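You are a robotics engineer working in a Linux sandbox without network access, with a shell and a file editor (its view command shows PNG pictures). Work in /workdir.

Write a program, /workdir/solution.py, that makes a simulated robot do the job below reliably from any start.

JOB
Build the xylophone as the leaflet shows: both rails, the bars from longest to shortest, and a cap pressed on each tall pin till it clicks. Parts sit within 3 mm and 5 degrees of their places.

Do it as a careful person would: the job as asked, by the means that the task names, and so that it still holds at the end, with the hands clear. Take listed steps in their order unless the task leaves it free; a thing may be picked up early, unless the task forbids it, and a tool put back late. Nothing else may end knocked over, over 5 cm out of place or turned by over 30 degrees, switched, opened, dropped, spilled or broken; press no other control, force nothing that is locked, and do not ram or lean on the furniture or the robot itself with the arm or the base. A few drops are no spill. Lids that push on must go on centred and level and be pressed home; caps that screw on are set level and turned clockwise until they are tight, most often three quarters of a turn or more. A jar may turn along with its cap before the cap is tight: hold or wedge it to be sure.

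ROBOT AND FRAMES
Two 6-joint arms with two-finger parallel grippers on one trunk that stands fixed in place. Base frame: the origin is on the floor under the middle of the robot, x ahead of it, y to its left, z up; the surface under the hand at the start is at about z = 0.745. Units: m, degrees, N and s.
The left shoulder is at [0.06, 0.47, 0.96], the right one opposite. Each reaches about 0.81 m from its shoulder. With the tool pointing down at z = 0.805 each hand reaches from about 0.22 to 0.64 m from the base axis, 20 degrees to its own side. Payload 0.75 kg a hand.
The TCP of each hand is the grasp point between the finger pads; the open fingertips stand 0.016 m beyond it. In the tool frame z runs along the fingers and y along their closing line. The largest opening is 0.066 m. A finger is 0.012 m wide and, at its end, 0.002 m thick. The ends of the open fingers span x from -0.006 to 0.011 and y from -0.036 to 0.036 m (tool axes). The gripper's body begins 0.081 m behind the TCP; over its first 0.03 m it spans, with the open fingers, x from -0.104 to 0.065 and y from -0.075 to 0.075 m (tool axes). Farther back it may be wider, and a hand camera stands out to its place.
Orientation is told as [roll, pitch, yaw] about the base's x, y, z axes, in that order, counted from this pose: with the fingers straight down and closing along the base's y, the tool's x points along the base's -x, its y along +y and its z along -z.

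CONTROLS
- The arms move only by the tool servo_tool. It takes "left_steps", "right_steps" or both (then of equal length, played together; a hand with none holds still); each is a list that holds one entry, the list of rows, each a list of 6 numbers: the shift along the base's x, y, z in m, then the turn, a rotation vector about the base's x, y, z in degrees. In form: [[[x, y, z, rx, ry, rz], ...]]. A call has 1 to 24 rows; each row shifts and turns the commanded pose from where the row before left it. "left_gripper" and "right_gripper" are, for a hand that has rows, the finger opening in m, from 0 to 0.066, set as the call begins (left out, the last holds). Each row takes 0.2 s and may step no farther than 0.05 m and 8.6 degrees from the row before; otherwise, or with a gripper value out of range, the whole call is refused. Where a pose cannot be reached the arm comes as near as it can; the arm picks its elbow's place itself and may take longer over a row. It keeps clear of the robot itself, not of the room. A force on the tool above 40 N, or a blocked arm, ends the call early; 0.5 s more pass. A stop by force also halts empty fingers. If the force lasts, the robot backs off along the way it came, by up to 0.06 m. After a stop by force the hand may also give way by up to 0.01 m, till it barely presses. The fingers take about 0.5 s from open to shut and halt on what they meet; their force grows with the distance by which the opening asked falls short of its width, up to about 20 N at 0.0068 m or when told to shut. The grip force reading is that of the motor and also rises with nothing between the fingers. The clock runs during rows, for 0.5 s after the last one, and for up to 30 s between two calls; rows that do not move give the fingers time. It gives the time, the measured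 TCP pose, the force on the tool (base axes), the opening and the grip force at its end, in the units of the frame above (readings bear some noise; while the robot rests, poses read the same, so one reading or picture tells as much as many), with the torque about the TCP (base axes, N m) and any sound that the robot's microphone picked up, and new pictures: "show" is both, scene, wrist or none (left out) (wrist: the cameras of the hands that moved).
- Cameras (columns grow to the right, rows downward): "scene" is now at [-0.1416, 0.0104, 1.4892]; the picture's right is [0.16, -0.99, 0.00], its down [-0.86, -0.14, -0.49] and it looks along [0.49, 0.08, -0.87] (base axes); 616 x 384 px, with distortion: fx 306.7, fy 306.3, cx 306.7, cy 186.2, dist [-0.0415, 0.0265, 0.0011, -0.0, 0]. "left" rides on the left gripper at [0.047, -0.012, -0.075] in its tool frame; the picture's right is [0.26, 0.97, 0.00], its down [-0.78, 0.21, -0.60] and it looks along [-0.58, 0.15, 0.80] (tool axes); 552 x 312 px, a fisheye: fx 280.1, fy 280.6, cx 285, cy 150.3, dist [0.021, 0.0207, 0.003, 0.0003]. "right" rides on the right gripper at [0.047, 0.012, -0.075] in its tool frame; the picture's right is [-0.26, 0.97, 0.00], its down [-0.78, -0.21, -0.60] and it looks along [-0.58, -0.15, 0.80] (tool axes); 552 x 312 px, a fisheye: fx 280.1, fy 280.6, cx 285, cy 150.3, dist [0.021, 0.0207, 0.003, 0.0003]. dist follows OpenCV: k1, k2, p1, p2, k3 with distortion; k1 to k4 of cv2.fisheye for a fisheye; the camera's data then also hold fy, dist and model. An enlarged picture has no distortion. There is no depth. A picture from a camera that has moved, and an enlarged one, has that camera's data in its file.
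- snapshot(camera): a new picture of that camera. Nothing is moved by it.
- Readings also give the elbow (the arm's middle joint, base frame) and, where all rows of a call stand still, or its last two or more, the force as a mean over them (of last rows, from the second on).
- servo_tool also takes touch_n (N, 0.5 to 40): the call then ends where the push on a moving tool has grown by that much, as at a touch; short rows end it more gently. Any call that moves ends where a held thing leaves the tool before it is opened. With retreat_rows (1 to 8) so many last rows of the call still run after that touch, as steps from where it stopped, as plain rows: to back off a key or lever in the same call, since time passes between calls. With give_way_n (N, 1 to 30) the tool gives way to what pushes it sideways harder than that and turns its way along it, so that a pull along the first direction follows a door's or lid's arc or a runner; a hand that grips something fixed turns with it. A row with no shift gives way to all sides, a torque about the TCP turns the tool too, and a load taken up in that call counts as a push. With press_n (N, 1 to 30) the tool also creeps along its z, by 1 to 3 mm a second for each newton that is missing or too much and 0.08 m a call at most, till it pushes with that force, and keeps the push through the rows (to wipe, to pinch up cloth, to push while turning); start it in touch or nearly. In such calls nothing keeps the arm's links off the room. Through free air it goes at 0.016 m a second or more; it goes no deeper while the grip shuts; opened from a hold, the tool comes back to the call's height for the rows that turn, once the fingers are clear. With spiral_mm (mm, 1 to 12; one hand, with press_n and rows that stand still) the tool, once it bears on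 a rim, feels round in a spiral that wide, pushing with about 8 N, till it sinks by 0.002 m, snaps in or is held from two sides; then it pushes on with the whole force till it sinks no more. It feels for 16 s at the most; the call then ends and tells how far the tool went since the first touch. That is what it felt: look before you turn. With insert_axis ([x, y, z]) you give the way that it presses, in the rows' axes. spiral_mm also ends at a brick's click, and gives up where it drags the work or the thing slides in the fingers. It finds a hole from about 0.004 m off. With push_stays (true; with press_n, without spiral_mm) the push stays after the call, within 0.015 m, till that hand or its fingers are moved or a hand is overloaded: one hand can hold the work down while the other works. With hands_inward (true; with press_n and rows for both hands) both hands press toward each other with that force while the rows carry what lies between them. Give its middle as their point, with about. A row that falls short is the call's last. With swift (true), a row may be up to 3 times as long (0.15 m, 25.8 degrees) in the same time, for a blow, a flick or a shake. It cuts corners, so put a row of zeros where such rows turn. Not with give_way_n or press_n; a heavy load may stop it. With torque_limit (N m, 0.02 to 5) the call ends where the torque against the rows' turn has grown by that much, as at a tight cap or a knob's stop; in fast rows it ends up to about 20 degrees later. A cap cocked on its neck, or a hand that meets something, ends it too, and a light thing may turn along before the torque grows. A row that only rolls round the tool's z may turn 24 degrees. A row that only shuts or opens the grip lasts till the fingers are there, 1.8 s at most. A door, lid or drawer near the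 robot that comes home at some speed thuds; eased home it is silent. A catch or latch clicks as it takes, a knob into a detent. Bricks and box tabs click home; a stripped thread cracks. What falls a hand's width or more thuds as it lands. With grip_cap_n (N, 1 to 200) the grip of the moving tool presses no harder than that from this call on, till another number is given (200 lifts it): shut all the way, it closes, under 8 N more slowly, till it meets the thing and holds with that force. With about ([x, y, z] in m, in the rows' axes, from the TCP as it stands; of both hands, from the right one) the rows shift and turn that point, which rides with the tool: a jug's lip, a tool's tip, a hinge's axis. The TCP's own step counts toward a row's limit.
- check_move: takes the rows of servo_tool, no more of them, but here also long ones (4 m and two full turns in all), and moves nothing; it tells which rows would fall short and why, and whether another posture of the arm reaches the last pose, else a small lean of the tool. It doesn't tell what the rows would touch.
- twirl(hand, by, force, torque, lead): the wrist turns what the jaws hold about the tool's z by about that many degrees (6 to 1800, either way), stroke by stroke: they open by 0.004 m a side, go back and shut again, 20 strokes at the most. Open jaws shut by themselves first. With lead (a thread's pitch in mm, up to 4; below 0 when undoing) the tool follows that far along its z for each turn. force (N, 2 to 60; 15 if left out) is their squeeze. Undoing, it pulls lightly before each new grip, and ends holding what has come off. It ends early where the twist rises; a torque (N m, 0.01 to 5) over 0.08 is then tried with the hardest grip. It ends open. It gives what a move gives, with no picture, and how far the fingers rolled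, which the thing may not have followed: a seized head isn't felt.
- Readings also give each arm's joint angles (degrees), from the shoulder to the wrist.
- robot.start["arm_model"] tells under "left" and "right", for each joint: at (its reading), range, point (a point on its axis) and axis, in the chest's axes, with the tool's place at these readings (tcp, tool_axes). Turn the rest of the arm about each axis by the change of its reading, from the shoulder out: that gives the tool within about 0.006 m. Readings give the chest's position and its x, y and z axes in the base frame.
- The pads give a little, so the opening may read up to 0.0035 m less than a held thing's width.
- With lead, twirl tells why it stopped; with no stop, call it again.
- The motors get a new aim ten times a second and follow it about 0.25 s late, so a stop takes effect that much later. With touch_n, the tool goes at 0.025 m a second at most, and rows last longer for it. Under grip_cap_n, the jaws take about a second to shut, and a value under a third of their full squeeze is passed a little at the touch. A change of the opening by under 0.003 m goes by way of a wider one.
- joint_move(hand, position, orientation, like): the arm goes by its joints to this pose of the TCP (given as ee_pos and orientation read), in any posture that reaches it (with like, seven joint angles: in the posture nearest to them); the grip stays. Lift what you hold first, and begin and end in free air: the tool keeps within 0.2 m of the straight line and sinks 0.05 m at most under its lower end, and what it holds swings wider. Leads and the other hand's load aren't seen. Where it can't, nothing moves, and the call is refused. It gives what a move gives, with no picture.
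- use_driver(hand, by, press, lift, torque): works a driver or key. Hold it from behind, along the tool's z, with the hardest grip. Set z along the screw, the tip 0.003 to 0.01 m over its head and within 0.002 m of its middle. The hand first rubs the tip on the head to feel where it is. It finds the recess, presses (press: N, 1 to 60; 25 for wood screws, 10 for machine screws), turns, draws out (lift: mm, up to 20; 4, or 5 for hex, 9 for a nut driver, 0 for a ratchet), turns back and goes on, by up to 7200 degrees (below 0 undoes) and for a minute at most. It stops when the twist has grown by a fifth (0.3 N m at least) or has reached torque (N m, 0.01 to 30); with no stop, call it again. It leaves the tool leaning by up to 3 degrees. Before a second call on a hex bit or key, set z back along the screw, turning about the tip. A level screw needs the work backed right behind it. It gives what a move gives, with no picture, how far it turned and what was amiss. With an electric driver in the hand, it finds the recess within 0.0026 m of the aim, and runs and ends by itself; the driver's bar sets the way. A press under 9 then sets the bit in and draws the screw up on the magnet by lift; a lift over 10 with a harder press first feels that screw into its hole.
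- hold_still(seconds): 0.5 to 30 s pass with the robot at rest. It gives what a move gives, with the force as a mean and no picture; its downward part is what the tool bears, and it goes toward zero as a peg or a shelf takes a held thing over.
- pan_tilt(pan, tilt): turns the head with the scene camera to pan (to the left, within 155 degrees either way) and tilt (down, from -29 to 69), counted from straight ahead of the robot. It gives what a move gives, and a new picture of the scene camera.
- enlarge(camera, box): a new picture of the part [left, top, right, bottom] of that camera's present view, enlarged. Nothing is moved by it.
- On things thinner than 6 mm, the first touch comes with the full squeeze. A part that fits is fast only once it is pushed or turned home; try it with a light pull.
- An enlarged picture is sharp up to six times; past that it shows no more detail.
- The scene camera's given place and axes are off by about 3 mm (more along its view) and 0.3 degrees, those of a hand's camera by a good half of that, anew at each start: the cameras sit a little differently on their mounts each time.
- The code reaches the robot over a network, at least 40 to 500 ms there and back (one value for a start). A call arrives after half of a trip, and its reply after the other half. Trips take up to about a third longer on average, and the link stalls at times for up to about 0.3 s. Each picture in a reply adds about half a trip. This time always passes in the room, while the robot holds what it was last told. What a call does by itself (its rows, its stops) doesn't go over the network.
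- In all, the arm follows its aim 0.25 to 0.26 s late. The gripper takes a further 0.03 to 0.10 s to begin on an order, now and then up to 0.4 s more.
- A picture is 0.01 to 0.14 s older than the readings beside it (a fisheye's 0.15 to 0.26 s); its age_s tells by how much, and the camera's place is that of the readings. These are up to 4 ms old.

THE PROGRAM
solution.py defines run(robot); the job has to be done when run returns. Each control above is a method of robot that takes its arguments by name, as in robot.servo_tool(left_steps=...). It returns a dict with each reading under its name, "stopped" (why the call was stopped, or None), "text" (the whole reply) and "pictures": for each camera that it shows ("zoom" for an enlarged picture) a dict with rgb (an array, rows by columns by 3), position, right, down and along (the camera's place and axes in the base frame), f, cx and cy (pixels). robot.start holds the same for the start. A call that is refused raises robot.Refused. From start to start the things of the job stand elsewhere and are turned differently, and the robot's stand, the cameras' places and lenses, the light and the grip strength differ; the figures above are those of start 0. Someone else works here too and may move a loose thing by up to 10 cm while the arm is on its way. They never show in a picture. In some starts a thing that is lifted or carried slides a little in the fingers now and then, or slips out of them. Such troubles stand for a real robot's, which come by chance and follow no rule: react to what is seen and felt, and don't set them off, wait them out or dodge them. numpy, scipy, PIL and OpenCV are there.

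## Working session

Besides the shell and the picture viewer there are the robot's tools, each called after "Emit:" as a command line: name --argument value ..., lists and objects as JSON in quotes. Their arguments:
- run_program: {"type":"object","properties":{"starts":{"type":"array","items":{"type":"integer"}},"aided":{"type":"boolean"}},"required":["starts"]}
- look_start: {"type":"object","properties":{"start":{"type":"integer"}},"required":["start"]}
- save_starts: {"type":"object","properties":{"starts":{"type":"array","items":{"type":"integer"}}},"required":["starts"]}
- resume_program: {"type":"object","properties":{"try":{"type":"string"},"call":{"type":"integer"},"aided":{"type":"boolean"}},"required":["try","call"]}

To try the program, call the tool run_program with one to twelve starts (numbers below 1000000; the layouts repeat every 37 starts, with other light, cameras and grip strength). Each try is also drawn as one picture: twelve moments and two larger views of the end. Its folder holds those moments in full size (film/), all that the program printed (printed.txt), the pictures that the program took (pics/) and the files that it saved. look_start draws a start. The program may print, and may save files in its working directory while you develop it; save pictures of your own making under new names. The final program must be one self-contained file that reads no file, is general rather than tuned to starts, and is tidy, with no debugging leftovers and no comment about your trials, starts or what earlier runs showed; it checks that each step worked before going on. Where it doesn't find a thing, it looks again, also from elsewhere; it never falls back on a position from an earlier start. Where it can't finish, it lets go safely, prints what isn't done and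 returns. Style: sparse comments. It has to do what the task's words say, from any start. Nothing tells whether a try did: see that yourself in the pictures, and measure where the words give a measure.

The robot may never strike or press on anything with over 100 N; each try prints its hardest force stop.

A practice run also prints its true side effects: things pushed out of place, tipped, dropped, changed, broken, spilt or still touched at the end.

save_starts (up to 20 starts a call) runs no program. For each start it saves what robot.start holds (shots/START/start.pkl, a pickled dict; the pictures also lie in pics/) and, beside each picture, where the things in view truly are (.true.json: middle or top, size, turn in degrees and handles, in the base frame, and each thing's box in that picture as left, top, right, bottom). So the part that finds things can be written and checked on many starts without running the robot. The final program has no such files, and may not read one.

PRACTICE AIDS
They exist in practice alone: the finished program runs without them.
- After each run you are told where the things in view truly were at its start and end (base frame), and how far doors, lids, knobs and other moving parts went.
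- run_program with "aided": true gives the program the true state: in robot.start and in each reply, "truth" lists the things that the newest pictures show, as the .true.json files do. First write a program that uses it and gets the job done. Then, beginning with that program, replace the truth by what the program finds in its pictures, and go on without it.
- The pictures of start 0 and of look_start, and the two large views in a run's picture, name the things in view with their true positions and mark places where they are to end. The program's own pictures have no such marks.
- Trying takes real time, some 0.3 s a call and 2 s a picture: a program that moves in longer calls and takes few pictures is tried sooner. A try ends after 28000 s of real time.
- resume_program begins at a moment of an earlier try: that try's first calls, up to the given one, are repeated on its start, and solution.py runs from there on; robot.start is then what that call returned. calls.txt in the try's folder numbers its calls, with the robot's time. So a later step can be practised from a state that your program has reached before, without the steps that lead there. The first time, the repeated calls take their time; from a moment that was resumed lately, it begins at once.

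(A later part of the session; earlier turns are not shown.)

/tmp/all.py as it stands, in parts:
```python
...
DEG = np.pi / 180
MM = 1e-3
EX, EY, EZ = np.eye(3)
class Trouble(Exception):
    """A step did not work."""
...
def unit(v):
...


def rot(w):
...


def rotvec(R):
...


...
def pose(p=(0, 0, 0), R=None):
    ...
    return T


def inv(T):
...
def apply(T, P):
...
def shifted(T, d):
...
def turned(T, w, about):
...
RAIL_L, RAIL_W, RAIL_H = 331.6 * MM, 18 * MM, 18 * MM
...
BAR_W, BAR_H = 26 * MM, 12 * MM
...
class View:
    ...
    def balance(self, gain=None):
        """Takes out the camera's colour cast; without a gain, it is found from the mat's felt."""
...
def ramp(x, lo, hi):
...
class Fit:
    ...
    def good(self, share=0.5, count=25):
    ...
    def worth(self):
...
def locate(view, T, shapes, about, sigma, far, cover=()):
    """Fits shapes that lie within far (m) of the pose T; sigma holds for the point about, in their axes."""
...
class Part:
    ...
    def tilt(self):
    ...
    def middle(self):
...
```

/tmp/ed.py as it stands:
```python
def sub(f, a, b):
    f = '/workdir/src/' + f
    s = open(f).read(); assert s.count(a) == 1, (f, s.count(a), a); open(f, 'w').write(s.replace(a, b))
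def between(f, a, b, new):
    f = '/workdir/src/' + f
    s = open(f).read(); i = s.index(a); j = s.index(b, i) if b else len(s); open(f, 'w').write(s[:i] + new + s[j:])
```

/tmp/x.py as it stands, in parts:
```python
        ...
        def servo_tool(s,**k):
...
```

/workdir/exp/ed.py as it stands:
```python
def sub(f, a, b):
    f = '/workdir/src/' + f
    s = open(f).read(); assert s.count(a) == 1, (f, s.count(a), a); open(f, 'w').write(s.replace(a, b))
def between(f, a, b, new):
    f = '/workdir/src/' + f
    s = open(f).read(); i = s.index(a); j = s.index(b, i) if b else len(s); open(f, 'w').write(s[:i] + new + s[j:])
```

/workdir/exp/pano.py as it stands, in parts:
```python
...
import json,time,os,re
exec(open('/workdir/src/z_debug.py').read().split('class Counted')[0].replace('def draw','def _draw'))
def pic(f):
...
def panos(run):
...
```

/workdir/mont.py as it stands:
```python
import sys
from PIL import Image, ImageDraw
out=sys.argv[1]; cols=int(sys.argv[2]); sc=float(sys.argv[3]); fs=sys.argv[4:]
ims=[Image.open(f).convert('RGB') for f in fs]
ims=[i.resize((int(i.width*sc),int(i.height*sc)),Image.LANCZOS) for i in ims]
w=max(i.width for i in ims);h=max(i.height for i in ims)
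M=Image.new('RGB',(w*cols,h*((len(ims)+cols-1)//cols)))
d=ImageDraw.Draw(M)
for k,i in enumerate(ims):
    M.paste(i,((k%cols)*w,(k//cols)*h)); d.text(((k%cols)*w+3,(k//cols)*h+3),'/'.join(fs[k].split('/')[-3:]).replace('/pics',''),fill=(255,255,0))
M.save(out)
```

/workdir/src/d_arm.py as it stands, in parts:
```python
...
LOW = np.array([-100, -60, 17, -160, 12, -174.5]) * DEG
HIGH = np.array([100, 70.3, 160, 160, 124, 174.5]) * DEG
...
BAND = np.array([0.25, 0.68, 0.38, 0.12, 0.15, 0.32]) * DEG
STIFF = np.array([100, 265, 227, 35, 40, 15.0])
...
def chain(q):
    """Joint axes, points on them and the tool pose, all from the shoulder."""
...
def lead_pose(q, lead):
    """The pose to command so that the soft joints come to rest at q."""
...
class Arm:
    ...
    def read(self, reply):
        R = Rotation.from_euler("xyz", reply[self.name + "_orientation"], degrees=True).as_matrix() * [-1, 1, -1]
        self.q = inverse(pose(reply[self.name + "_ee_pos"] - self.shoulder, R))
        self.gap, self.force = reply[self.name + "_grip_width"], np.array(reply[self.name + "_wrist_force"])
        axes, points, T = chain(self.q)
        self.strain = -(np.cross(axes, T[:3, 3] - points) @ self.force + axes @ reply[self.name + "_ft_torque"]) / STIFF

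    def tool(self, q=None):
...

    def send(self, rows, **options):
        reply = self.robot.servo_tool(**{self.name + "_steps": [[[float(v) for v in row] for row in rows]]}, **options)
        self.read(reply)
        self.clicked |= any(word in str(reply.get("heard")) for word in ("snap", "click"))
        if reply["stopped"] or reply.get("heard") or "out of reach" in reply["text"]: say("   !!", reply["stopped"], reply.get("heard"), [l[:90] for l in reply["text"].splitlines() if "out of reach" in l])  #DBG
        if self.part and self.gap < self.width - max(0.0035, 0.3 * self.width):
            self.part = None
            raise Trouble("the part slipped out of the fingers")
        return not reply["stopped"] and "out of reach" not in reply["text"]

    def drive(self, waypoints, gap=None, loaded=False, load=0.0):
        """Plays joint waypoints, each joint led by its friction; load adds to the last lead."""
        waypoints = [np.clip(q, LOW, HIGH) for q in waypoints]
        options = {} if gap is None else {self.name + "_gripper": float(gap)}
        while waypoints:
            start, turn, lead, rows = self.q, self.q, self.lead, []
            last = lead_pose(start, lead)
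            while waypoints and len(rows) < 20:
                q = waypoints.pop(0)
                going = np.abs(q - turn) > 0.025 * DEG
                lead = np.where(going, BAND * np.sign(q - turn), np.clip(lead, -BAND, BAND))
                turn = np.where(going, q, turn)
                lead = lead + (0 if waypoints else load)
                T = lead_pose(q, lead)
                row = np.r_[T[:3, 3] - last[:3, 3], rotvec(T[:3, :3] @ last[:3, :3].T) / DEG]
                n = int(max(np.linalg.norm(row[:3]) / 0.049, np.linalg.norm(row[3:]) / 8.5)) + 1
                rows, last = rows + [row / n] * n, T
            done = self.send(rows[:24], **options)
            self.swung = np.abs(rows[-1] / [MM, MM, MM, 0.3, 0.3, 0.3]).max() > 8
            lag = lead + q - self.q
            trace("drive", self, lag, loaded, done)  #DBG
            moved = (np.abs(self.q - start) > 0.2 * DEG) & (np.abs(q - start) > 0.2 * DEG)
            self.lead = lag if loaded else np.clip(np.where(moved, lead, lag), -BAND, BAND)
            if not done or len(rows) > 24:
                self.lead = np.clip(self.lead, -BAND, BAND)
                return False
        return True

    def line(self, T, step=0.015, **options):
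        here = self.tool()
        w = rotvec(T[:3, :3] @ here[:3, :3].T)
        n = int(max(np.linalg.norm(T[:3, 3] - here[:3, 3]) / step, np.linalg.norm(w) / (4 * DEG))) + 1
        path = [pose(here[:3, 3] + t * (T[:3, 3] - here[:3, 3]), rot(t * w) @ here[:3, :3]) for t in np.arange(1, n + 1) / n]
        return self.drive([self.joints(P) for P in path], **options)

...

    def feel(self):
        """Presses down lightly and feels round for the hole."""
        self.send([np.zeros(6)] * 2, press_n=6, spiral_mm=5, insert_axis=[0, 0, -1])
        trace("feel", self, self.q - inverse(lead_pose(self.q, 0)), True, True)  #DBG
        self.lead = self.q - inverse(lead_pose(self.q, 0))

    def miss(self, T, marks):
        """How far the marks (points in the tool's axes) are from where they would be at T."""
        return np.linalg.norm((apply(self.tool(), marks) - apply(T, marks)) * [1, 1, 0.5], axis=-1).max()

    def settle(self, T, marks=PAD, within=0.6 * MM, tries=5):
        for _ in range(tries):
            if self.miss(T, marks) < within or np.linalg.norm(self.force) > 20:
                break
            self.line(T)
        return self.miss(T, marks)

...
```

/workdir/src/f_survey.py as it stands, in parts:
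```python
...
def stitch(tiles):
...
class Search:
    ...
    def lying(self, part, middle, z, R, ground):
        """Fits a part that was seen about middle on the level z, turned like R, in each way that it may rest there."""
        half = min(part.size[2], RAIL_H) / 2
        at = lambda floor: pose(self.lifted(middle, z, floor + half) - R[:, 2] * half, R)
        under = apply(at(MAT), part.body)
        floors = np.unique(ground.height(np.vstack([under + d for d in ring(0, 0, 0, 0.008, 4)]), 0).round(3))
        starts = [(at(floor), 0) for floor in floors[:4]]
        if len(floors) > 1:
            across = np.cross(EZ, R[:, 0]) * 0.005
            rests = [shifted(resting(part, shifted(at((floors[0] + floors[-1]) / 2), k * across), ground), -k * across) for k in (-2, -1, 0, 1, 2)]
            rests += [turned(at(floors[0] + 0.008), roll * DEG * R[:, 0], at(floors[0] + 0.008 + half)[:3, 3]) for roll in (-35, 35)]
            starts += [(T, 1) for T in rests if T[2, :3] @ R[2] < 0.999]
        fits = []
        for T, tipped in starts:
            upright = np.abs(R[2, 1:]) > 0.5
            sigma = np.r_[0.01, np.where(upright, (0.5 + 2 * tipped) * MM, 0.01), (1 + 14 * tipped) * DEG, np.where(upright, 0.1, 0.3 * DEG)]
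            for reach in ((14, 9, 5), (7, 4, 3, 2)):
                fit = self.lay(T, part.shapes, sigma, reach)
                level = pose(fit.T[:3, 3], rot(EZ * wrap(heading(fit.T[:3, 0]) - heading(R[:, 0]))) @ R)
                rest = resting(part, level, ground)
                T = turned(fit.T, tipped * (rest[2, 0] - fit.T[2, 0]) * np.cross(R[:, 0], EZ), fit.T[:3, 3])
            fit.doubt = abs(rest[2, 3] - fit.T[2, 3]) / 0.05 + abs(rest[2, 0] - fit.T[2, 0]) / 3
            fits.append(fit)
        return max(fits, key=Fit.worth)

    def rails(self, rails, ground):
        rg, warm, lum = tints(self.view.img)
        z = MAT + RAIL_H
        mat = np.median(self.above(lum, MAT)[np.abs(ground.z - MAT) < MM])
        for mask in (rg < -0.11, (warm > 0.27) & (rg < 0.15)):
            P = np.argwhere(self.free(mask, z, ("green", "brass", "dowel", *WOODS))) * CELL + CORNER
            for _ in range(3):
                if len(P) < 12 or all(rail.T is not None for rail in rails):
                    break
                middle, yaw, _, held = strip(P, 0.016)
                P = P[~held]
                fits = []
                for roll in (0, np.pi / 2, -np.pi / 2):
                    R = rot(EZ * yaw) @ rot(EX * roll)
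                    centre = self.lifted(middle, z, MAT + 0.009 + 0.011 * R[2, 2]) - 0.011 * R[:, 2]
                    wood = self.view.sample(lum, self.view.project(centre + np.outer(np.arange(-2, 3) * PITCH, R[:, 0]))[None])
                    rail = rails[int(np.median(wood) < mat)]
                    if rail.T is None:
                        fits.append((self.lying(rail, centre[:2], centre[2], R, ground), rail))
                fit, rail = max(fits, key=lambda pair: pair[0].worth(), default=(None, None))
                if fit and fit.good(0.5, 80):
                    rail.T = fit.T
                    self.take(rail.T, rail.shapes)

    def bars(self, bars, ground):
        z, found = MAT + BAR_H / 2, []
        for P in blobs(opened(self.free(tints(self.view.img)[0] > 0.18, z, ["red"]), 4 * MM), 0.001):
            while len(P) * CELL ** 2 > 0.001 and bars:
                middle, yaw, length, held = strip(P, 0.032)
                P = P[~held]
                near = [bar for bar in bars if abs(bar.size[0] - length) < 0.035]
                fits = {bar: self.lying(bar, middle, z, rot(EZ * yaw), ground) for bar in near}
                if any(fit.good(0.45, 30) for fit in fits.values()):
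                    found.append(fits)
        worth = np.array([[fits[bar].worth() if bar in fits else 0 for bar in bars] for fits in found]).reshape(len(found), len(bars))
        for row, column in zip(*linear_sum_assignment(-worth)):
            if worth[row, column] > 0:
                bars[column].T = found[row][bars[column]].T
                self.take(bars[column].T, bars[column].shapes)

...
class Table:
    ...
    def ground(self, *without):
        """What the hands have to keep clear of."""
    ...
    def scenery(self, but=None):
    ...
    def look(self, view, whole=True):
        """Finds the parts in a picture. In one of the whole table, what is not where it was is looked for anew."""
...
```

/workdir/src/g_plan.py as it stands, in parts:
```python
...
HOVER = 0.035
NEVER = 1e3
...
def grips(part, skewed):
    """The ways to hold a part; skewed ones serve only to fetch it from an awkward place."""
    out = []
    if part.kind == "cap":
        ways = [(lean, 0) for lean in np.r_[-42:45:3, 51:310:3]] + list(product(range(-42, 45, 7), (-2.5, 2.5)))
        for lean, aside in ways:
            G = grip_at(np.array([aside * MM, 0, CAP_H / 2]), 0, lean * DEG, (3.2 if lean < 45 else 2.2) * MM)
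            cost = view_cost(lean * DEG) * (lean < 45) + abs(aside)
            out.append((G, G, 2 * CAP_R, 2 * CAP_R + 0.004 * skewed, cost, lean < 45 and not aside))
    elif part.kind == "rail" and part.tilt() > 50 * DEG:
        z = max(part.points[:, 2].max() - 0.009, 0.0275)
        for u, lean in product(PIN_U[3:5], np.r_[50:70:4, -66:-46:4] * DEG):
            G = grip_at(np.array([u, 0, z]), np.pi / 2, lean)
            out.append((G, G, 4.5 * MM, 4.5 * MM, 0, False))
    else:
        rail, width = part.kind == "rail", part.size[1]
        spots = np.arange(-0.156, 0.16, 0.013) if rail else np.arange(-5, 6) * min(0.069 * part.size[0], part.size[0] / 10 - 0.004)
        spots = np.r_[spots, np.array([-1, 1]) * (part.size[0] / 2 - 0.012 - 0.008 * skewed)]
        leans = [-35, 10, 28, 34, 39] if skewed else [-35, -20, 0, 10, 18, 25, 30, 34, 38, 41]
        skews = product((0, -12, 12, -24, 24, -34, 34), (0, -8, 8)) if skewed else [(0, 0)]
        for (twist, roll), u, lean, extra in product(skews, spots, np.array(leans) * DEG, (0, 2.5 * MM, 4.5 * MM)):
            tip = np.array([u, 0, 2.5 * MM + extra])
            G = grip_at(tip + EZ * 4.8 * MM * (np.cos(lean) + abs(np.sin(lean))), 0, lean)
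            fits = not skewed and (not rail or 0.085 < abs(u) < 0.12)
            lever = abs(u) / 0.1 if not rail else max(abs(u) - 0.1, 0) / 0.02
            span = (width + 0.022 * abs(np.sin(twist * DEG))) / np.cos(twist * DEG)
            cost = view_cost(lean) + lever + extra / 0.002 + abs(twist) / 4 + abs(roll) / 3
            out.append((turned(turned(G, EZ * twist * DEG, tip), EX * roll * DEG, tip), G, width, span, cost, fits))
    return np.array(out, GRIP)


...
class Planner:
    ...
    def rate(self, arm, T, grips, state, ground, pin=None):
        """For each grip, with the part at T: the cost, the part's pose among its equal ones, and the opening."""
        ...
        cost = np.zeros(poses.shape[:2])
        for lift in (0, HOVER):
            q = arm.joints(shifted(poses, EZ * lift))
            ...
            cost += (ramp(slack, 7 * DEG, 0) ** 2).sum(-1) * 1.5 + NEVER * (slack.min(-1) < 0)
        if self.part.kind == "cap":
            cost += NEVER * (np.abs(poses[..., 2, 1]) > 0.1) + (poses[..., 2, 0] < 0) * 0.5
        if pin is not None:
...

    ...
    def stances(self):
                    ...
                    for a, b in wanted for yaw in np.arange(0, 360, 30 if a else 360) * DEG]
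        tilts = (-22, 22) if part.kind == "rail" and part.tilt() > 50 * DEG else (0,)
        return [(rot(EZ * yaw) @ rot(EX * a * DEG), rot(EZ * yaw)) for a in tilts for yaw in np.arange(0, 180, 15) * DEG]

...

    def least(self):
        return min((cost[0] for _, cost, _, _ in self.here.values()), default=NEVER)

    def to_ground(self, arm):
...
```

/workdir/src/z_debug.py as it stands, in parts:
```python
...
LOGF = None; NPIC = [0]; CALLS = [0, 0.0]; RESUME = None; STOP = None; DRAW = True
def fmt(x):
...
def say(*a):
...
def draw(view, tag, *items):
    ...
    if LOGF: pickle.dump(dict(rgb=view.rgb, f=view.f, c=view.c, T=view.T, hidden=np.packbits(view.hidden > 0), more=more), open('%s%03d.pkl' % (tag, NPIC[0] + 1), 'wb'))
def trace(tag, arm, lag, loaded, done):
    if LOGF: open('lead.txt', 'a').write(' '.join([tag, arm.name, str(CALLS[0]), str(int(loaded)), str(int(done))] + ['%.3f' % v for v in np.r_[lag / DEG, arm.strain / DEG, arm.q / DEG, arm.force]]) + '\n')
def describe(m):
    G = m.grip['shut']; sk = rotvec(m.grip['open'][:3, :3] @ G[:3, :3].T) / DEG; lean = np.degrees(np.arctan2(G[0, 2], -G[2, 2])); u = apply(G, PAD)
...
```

```bash
cd /workdir && R=runs/027_start19; python3 mont.py /tmp/m.png 4 0.6 $R/d116.jpg $R/d117.jpg $R/d118.jpg $R/d121.jpg $R/d125.jpg $R/d126.jpg $R/d129.jpg $R/d132.jpg $R/d150.jpg $R/d152.jpg $R/d156.jpg $R/d160.jpg; awk '/MOVE a cap left from 0.386/{f=1} f{print} /thread/{if(f)exit}' $R/log.txt | cut -c1-150
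```

```text
MOVE a cap left from 0.386,-0.013,0.756 t0 to seat u-2 z10 l30 c0 gap26 call446 t715
travel left 6 [-1.1 -1.3 0.1 -0.1 -0.1 0.1]
orient 0.72 196 [2.5 -0.3 0.5 0.0 -0.9 -0.3] True
  cap [98.9] tilt 0.00 level 756.00 -0.47
sight a cap 1.00 44 0.21 bla:1.00 [-0.4 2.1 0.0 0.0 -0.0 0.0]
  pic 115 sight a cap
  at grip 0.23 [-0.3 0.0 0.4 0.2 -0.1 -0.2]
  gripped 13.00 [-0.1 0.7 -0.3 -0.0 -0.2 0.1]
travel left 42 [-2.4 -0.2 0.9 -0.2 -0.2 0.0]
base 0.86 352 0.61 bla:0.78 bra:0.83 gre:0.00 hol:0.00 map:0.50 red:0.92 wal:0.59 woo:0.94 [-2.2 0.4 -0.7 -0.0 -0.0 0.5] sd [0.2 0.2 0.2 0.1]
  pic 116 base
  misses [16.4 2.0 21.2]
  searched for the held part
held 0.64 21 0.37 bla:0.64 [-0.5 0.3 3.5 0.0 0.0 -0.0] gap 13.00
  pin 0.25 4 0.37 [0.0 0.6 -0.0 -0.0 -0.0 0.0]
  pic 117 pin
  hover 7.82 [5.8 -5.2 10.5]
  hover 7.79 [5.8 -5.2 10.5]
  thread [5.6 -6.0 7.7]
```

View /tmp/m.png

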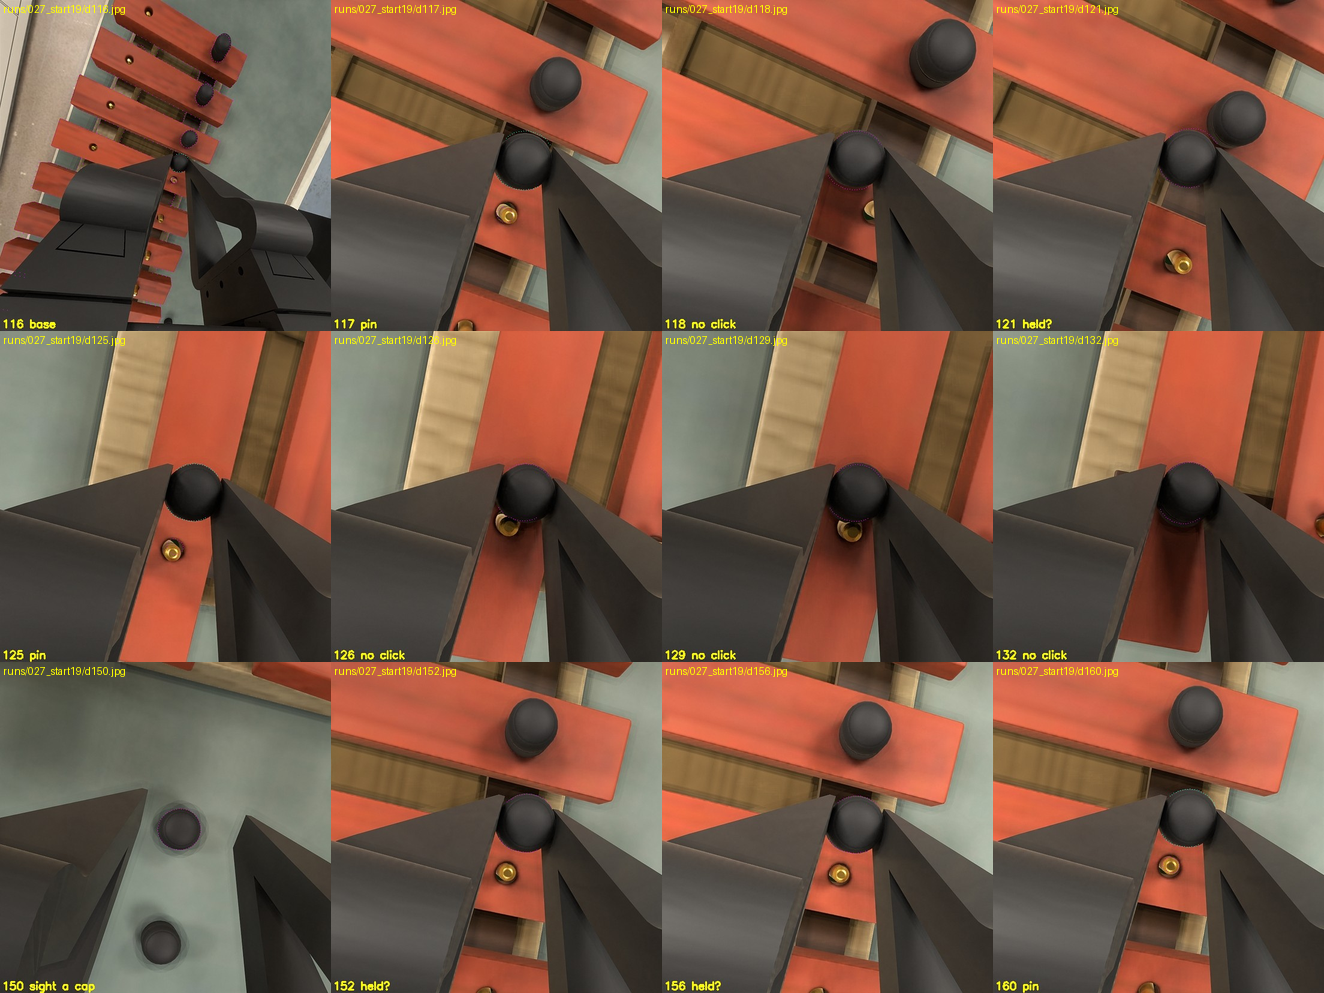

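```bash
cd /workdir && grep -B12 -A8 'None pop' runs/027_start14/log.txt | grep -v '  pic' | cut -c1-130; grep -B6 -A4 'TROUBLE the next' runs/027_start14/log.txt | cut -c1-130; grep -h '^base' runs/027_start1[489]/log.txt runs/027_start[59]/log.txt | awk '{printf "%.1f\n",$2}' | sort | uniq -c | tr '\n' ' '; grep -h '  pin' runs/027*/log.txt | awk '{printf "%s ",$2}'; echo; grep -h '^check' runs/027*/log.txt | awk '{printf "%s ",$2}'; echo; grep -h '^held' runs/027*/log.txt | grep bla | awk '{printf "%s ",$2}'
```

```text
  press 9 [0.8 -1.1 2.3] [1.5 -3.6 14.3]
check 0.85 41 bla:0.85 [0.7 1.3 6.2]
  base shift 4.41
MOVE a cap left from 0.494,0.130,0.810 t0 to seat u-2 z10 l30 c0 gap26 call488 t820
travel left 4 [0.2 1.5 -0.1 -0.0 -0.1 0.2]
orient 0.68 354 [-1.0 2.3 0.3 0.4 0.1 0.1] True
  cap [88.1 38.2 31.8 27.9] tilt 0.00 level 806.00 2.64
sight a cap 0.89 40 0.18 bla:0.89 [0.3 0.4 -4.0 -0.1 0.0 -0.0]
  at grip 0.50 [-0.1 0.3 0.7 -0.1 0.1 0.0]
  gripped 12.70 [-0.5 -0.1 1.4 -0.1 0.2 0.0]
   !! None pop []
travel left 5 [-2.8 -0.2 4.4 0.2 -0.5 0.5]
base 0.69 246 0.61 bla:1.00 bra:0.62 hol:0.75 map:0.25 red:0.70 wal:1.00 woo:1.00 [-1.5 -0.7 1.1 0.1 0.0 0.2] sd [0.4 0.3 0.5 0.2]
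  misses [15.8 0.5 23.1]
held 0.85 28 0.72 bla:0.85 [0.0 -0.3 0.0 0.0 0.0 0.0] gap 12.70
  pin 0.56 9 0.45 [-0.4 -0.0 0.0 -0.0 0.0 -0.0]
  hover 1.78 [-0.8 1.6 11.6]
  press 9 [-0.8 0.3 -0.2] [5.0 -7.1 10.6]
   !! None snap []
  press 13 [-0.8 -0.1 -1.2] [-0.7 1.3 11.1]
check 0.83 39 bla:0.83 [0.1 0.5 2.1]
  pic 138 check
  base shift 2.32
TROUBLE the next part is not found or not in reach
travel left 27 [-1.2 -0.2 -0.5 -0.4 0.0 0.2]
survey 1 loose; 8 caps []
  pic 139 survey
MOVE a cap right from 0.480,-0.418,0.756 t0 to seat u-2 z10 l30 c0 gap26 call592 t939
      1 0.1       4 0.5      42 0.6     121 0.7      98 0.8       5 0.9      19 1.0 0.69 0.71 0.75 0.50 0.56 0.53 0.31 0.50 0.53 0.50 0.88 0.56 0.44 0.44 0.56 0.24 0.44 0.65 0.65 0.62 0.25 0.59 0.00 0.50 0.00 0.71 0.59 0.38 0.53 0.50 
0.01 0.55 0.87 0.87 0.89 0.90 0.88 0.81 0.86 0.84 0.91 1.00 0.96 0.98 0.85 0.87 1.00 1.00 0.83 0.88 0.67 0.82 0.87 0.89 0.85 0.83 0.79 0.84 0.75 0.84 0.76 0.96 0.88 0.87 0.92 1.00 0.90 0.87 0.54 0.86 0.92 0.87 0.86 0.83 0.80 0.80 0.87 0.88 1.00 0.94 0.92 1.00 0.87 0.85 1.00 1.00 0.68 0.92 0.92 0.54 0.92 0.87 0.89 0.86 0.85 
1.00 0.91 1.00 0.79 0.85 0.56 1.00 0.79 1.00 1.00 0.86 0.76 1.00 0.97 0.86 0.64 0.91 0.88 1.00 0.97 0.64 0.54 1.00 0.68 0.97 0.81 1.00 1.00 0.81 0.53 0.55 0.59 0.97 
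```

```bash
cd /workdir && tail -3 runs/027_start9/lead.txt | cut -d' ' -f1-5,18-23; ls runs/027_start9/state* | tail -2; grep -n -B4 -A6 -m1 'no route' runs/027_start19/log.txt | cut -c1-120; ls runs/027_start19/state04*; awk '$3>465 && $3<490 {print $1,$2,$3,$4,$5,$18,$19,$20,$21,$22,$23}' runs/027_start19/lead.txt
```

```text
drive right 298 0 1 58.208 70.232 18.846 -23.397 112.596 -137.503
drive right 299 0 1 58.194 70.053 19.115 -23.307 112.441 -137.448
drive right 300 0 1 58.215 69.785 19.615 -23.325 112.173 -137.300
runs/027_start9/state0179.gz
runs/027_start9/state0207.gz
562-  searched for the held part
563-held 0.54 19 0.53 bla:0.54 [0.8 -0.8 -0.0 0.0 -0.0 0.0] gap 12.90
564-  pic 121 held?
565-TROUBLE a cap is not seen in the fingers
566:  no route
567-  no route
568-  no route
569-TROUBLE the left arm does not get there
570-travel left 49 [-0.5 0.0 -0.3 0.3 0.0 0.1]
571-  put down [-0.9 -2.0 0.9 -0.3 0.1 -0.1]
572-travel left 29 [-1.6 0.0 -1.1 -0.0 0.1 0.1]
runs/027_start19/state0406.gz
runs/027_start19/state0413.gz
runs/027_start19/state0428.gz
runs/027_start19/state0446.gz
runs/027_start19/state0457.gz
feel left 466 1 1 -43.193 63.261 35.553 -21.175 59.964 -130.466
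drive left 467 1 1 -43.298 62.894 36.254 -19.700 58.530 -132.781
drive left 468 1 1 -43.223 62.791 36.513 -19.893 58.367 -132.311
drive left 469 1 1 -43.176 62.818 36.457 -19.945 58.450 -132.339
drive left 470 1 1 -43.206 62.652 36.797 -19.765 58.229 -132.317
drive left 471 1 1 -43.213 62.771 36.574 -19.429 58.760 -132.247
drive left 472 1 1 -43.161 62.931 36.269 -19.538 59.029 -132.274
drive left 473 1 1 -43.240 63.268 35.503 -19.094 59.387 -132.510
drive left 475 1 1 -41.448 62.823 35.099 -19.335 60.167 -133.527
drive left 476 0 1 -39.620 62.968 34.182 -18.762 60.771 -133.558
drive left 477 0 1 -44.206 69.690 21.603 -18.271 66.206 -136.758
drive left 478 0 1 -44.175 69.696 21.586 -18.396 66.186 -136.598
drive left 481 0 1 -44.226 71.480 14.890 -17.442 74.270 -139.724
drive left 482 0 1 -44.241 71.283 15.530 -17.261 75.751 -139.985
drive left 483 0 1 -44.218 69.342 18.844 -17.233 74.574 -139.861
drive left 484 0 1 -36.665 12.349 102.058 0.024 51.116 -174.267
drive left 485 0 1 -48.886 26.713 93.381 -17.604 73.687 -46.353
drive left 486 0 1 -61.417 42.728 78.080 27.674 72.731 59.886
drive left 487 0 1 -65.939 49.127 71.193 35.663 52.552 96.348
drive left 488 0 1 -66.179 50.801 70.621 36.607 52.200 95.125
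drive left 489 1 1 -66.144 51.032 70.626 36.154 51.582 95.255
```

```bash
cd /workdir && python3 - <<'E'
exec(open('/workdir/exp/ed.py').read())
# arm
sub('d_arm.py', '''        axes, points, T = chain(self.q)
        self.strain = -(np.cross(axes, T[:3, 3] - points) @ self.force + axes @ reply[self.name + "_ft_torque"]) / STIFF
''', '')
sub('d_arm.py', '''        self.gap, self.force = reply[self.name + "_grip_width"], np.array(reply[self.name + "_wrist_force"])
''', '''        self.gap = reply[self.name + "_grip_width"]
        self.force = np.array(reply[self.name + "_wrist_force"])  #DBG
''')
sub('d_arm.py', ' or np.linalg.norm(self.force) > 20', '')
between('d_arm.py', '    def send(self', '    def line(self', '''    def send(self, rows, **options):
        """Plays rows; False if they ended early or fell short."""
        reply = self.robot.servo_tool(**{self.name + "_steps": [[[float(v) for v in row] for row in rows]]}, **options)
        self.read(reply)
        self.clicked |= any(word in str(reply.get("heard")) for word in ("snap", "click"))
        self.lead = self.lead * 0 if reply["stopped"] else np.clip(self.lead, -BAND, BAND)
        if reply["stopped"] or reply.get("heard") or "out of reach" in reply["text"]: say("   !!", str(reply["stopped"])[18:80], reply.get("heard"), [l[50:150] for l in reply["text"].splitlines() if "out of reach" in l])  #DBG
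        if self.part and self.gap < self.width - max(0.0035, 0.3 * self.width):
            self.part.T = self.part = None
            raise Trouble("the part slipped out of the fingers")
        return not reply["stopped"] and "out of reach" not in reply["text"]

    def drive(self, waypoints, gap=None, loaded=False, load=0.0):
        """Plays joint waypoints, each joint led by its friction and by load. Loaded: something may hold the hand back."""
        waypoints = [np.clip(q, LOW, HIGH) for q in waypoints]
        options = {} if gap is None else {self.name + "_gripper": float(gap)}
        while waypoints:
            start, turn, lead, rows = self.q, self.q, self.lead, []
            last = lead_pose(start, lead)
            while waypoints and len(rows) < 20:
                q = waypoints.pop(0)
                going = np.abs(q - turn) > 0.025 * DEG
                lead = np.where(going, BAND * np.sign(q - turn), np.clip(lead, -BAND, BAND))
                turn = np.where(going, q, turn)
                T = lead_pose(q, lead + load)
                row = np.r_[T[:3, 3] - last[:3, 3], rotvec(T[:3, :3] @ last[:3, :3].T) / DEG]
                n = int(max(np.linalg.norm(row[:3]) / 0.049, np.linalg.norm(row[3:]) / 8.5)) + 1
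                rows, last = rows + [row / n] * n, T
            self.swung = np.abs(rows[-1] / [MM, MM, MM, 0.3, 0.3, 0.3]).max() > 8
            if not self.send(rows[:24], **options) or len(rows) > 24:
                return False
            lag = lead + load + q - self.q
            went = (np.abs(self.q - start) > 0.2 * DEG) & (np.abs(q - start) > 0.2 * DEG)
            self.lead = lag if loaded else np.clip(np.where(went, lead, lag), -BAND, BAND)
            trace("drive", self, lag, loaded)  #DBG
        return True

''')
between('d_arm.py', '    def feel(self', '    def miss(self', '''    def feel(self, reach):
        """Presses down lightly and feels round for a hole, up to reach (mm)."""
        self.send([np.zeros(6)] * 2, press_n=6, spiral_mm=reach, insert_axis=[0, 0, -1])
        trace("feel", self, self.lead, True)  #DBG

''')
between('z_debug.py', 'def trace', 'def describe', '''def trace(tag, arm, lag, loaded):
    if LOGF: open('lead.txt', 'a').write(' '.join([tag, arm.name, str(CALLS[0]), str(int(loaded))] + ['%.2f' % v for v in np.r_[lag / DEG, arm.q / DEG, arm.force]]) + '\\n')
''')
# planner
sub('g_plan.py', '''        if self.part.kind == "cap":
            cost += NEVER''', '''        if state == "shut":
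            cost += 4 * ramp(q[..., 2], 50 * DEG, 28 * DEG) ** 2
        if self.part.kind == "cap":
            cost += NEVER''')
sub('g_plan.py', 'for lift in (0, HOVER):', 'for lift in (HOVER, 0):')
sub('g_plan.py', '''        rail, width = part.kind == "rail", part.size[1]
''', '''        rail, edge = part.kind == "rail", part.tilt() > 55 * DEG
        width = part.size[2 if edge else 1]
''')
sub('g_plan.py', '''            out.append((turned(turned(G, EZ * twist * DEG, tip), EX * roll * DEG, tip), G, width, span, cost, fits))
''', '''            aslant = turned(turned(G, EZ * twist * DEG, tip), EX * roll * DEG, tip)
            for side in [pose(EZ * BAR_H / 2, rot(EX * a * DEG)) for a in (-90, 90)] if edge else [pose()]:
                out.append((side @ aslant, side @ G, width, span, cost, fits and not edge))
''')
sub('g_plan.py', '''        tilts = (-22, 22) if part.kind == "rail" and part.tilt() > 50 * DEG else (0,)
''', '''        tilts = (0,) if part.tilt() < 55 * DEG else (-22, 22) if part.kind == "rail" else (-48, 48)
''')
sub('g_plan.py', 'part.kind == "rail" and part.tilt() > 50 * DEG:', 'part.kind == "rail" and part.tilt() > 55 * DEG:')
sub('g_plan.py', '''

    def least(self):''', '''
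    def least(self):''')
# survey
sub('f_survey.py', '''        return max(fits, key=Fit.worth)

    def rails(self''', '''        return max(fits, key=Fit.worth)

    def dropped(self, T, part, ground):
        """T moved along the line of sight till the part touches the ground."""
        ray = unit(T[:3, 3] - self.view.T[:3, 3])
        steps = np.arange(-0.07, 0.07, MM)[:, None] * ray / -ray[2]
        room = ground.room(apply(T, part.body) + steps[:, None], 0)
        return shifted(T, steps[np.argmax(room < 0.5 * MM)])

    def tumbled(self, part, middle, z, R, ground):
        """Fits a part that may lean on something, in any attitude near R."""
        half, fits = EZ * min(part.size[2], RAIL_H) / 2, []
        for roll, pitch in product((0, -25, 25, -55, 55, 90) if part.kind == "bar" else (0, -25, 25), (0, -7, 7)):
            T = pose(np.r_[middle, z], rot(np.cross(EZ, R[:, 0]) * pitch * DEG) @ R @ rot(EX * roll * DEG)) @ pose(-half)
            for far in (8 * MM, 4 * MM):
                fit = locate(self.view, self.dropped(T, part, ground), part.shapes, half, np.r_[[6 * MM] * 3, 12 * DEG, 5 * DEG, 5 * DEG], far)
                T = fit.T
            fit.doubt = 0.04 + np.linalg.norm(self.dropped(T, part, ground) - T) / 0.1
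            fits.append(fit)
        return max(fits, key=Fit.worth)

    def find(self, part, *where):
        fit = self.lying(part, *where)
        return fit if fit.worth() > 0.62 else max(fit, self.tumbled(part, *where), key=Fit.worth)

    def rails(self''')
sub('f_survey.py', 'fits.append((self.lying(rail, centre[:2], centre[2], R, ground), rail))', 'fits.append((self.lying(rail, centre[:2], centre[2], R, ground), rail, centre, R))')
sub('f_survey.py', '''                fit, rail = max(fits, key=lambda pair: pair[0].worth(), default=(None, None))
''', '''                if fits and not any(entry[0].good(0.6, 80) for entry in fits):
                    fits += [(self.tumbled(rail, centre[:2], centre[2], R, ground), rail) for _, rail, centre, R in fits]
                fit, rail = max(fits, key=lambda entry: entry[0].worth(), default=(None, None))[:2]
''')
sub('f_survey.py', '''                if any(fit.good(0.45, 30)''', '''                if not any(fit.worth() > 0.62 for fit in fits.values()):
                    fits = {bar: max(fit, self.tumbled(bar, middle, z, rot(EZ * yaw), ground), key=Fit.worth) for bar, fit in fits.items()}
                if any(fit.good(0.45, 30)''')
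between('f_survey.py', '    def find(self, part', '    def rails(self', '')
E
cat > exp/sv3.py <<'E'
exec(open('/workdir/exp/pano.py').read())
import gzip
def load(path):
    class Loader(pickle.Unpickler):
        def persistent_load(s,k): return None if k=='robot' else globals()[k]
    return Loader(gzip.open(path)).load()
def redo(run,k,f='/tmp/m.png',box=None):
    n,fs=panos(run)[k]; st=[s for s in sorted(glob.glob(run+'/state*.gz')) if int(s[-7:-3])<=n+9][-1]
    tb=load(st).table; v=stitch([pic(f) for f in fs]); v.balance(); v.T=shifted(v.told,tb.head_error)
    if not hasattr(tb,'bounds'): tb.bounds=tb.floor
    t0=time.time(); tb.look(v); print(st,n,'t %.1f'%(time.time()-t0),[(p.name,fmt(p.middle()*1000),round(p.tilt()/DEG)) for p in tb.rails+tb.bars if p.T is not None and p.on is None and p.tilt()>2*DEG],[p.name for p in tb.rails+tb.bars if p.T is None],len(tb.caps))
    im=draw(v,inv(v.T),tb.scenery()); return im
if __name__=='__main__':
    a=redo('runs/027_start5',2); b=redo('runs/027_start12',1); c=redo('runs/023_start9',-1)
    cv2.imwrite('/tmp/m.png',np.vstack([a[230:520,550:1750],b[180:350,700:1900],c[100:420,700:1900]])[...,::-1])
E
python3 exp/sv3.py
```

```text
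runs/027_start5/state0221.gz 215 t 3.0 [('bar 2', '[426.5 261.1 769.4]', 38), ('bar 3', '[475.0 406.2 756.4]', 9), ('bar 7', '[654.7 -339.9 759.1]', 9), ('bar 8', '[360.2 -442.8 758.9]', 9)] [] 9
runs/027_start12/state0078.gz 75 t 1.5 [('bar 7', '[626.6 -273.4 760.8]', 10)] ['the maple rail'] 8
runs/023_start9/state0476.gz 513 t 2.6 [('bar 6', '[527.2 -21.7 811.1]', 52), ('bar 7', '[657.9 -283.9 759.4]', 9)] [] 8
```

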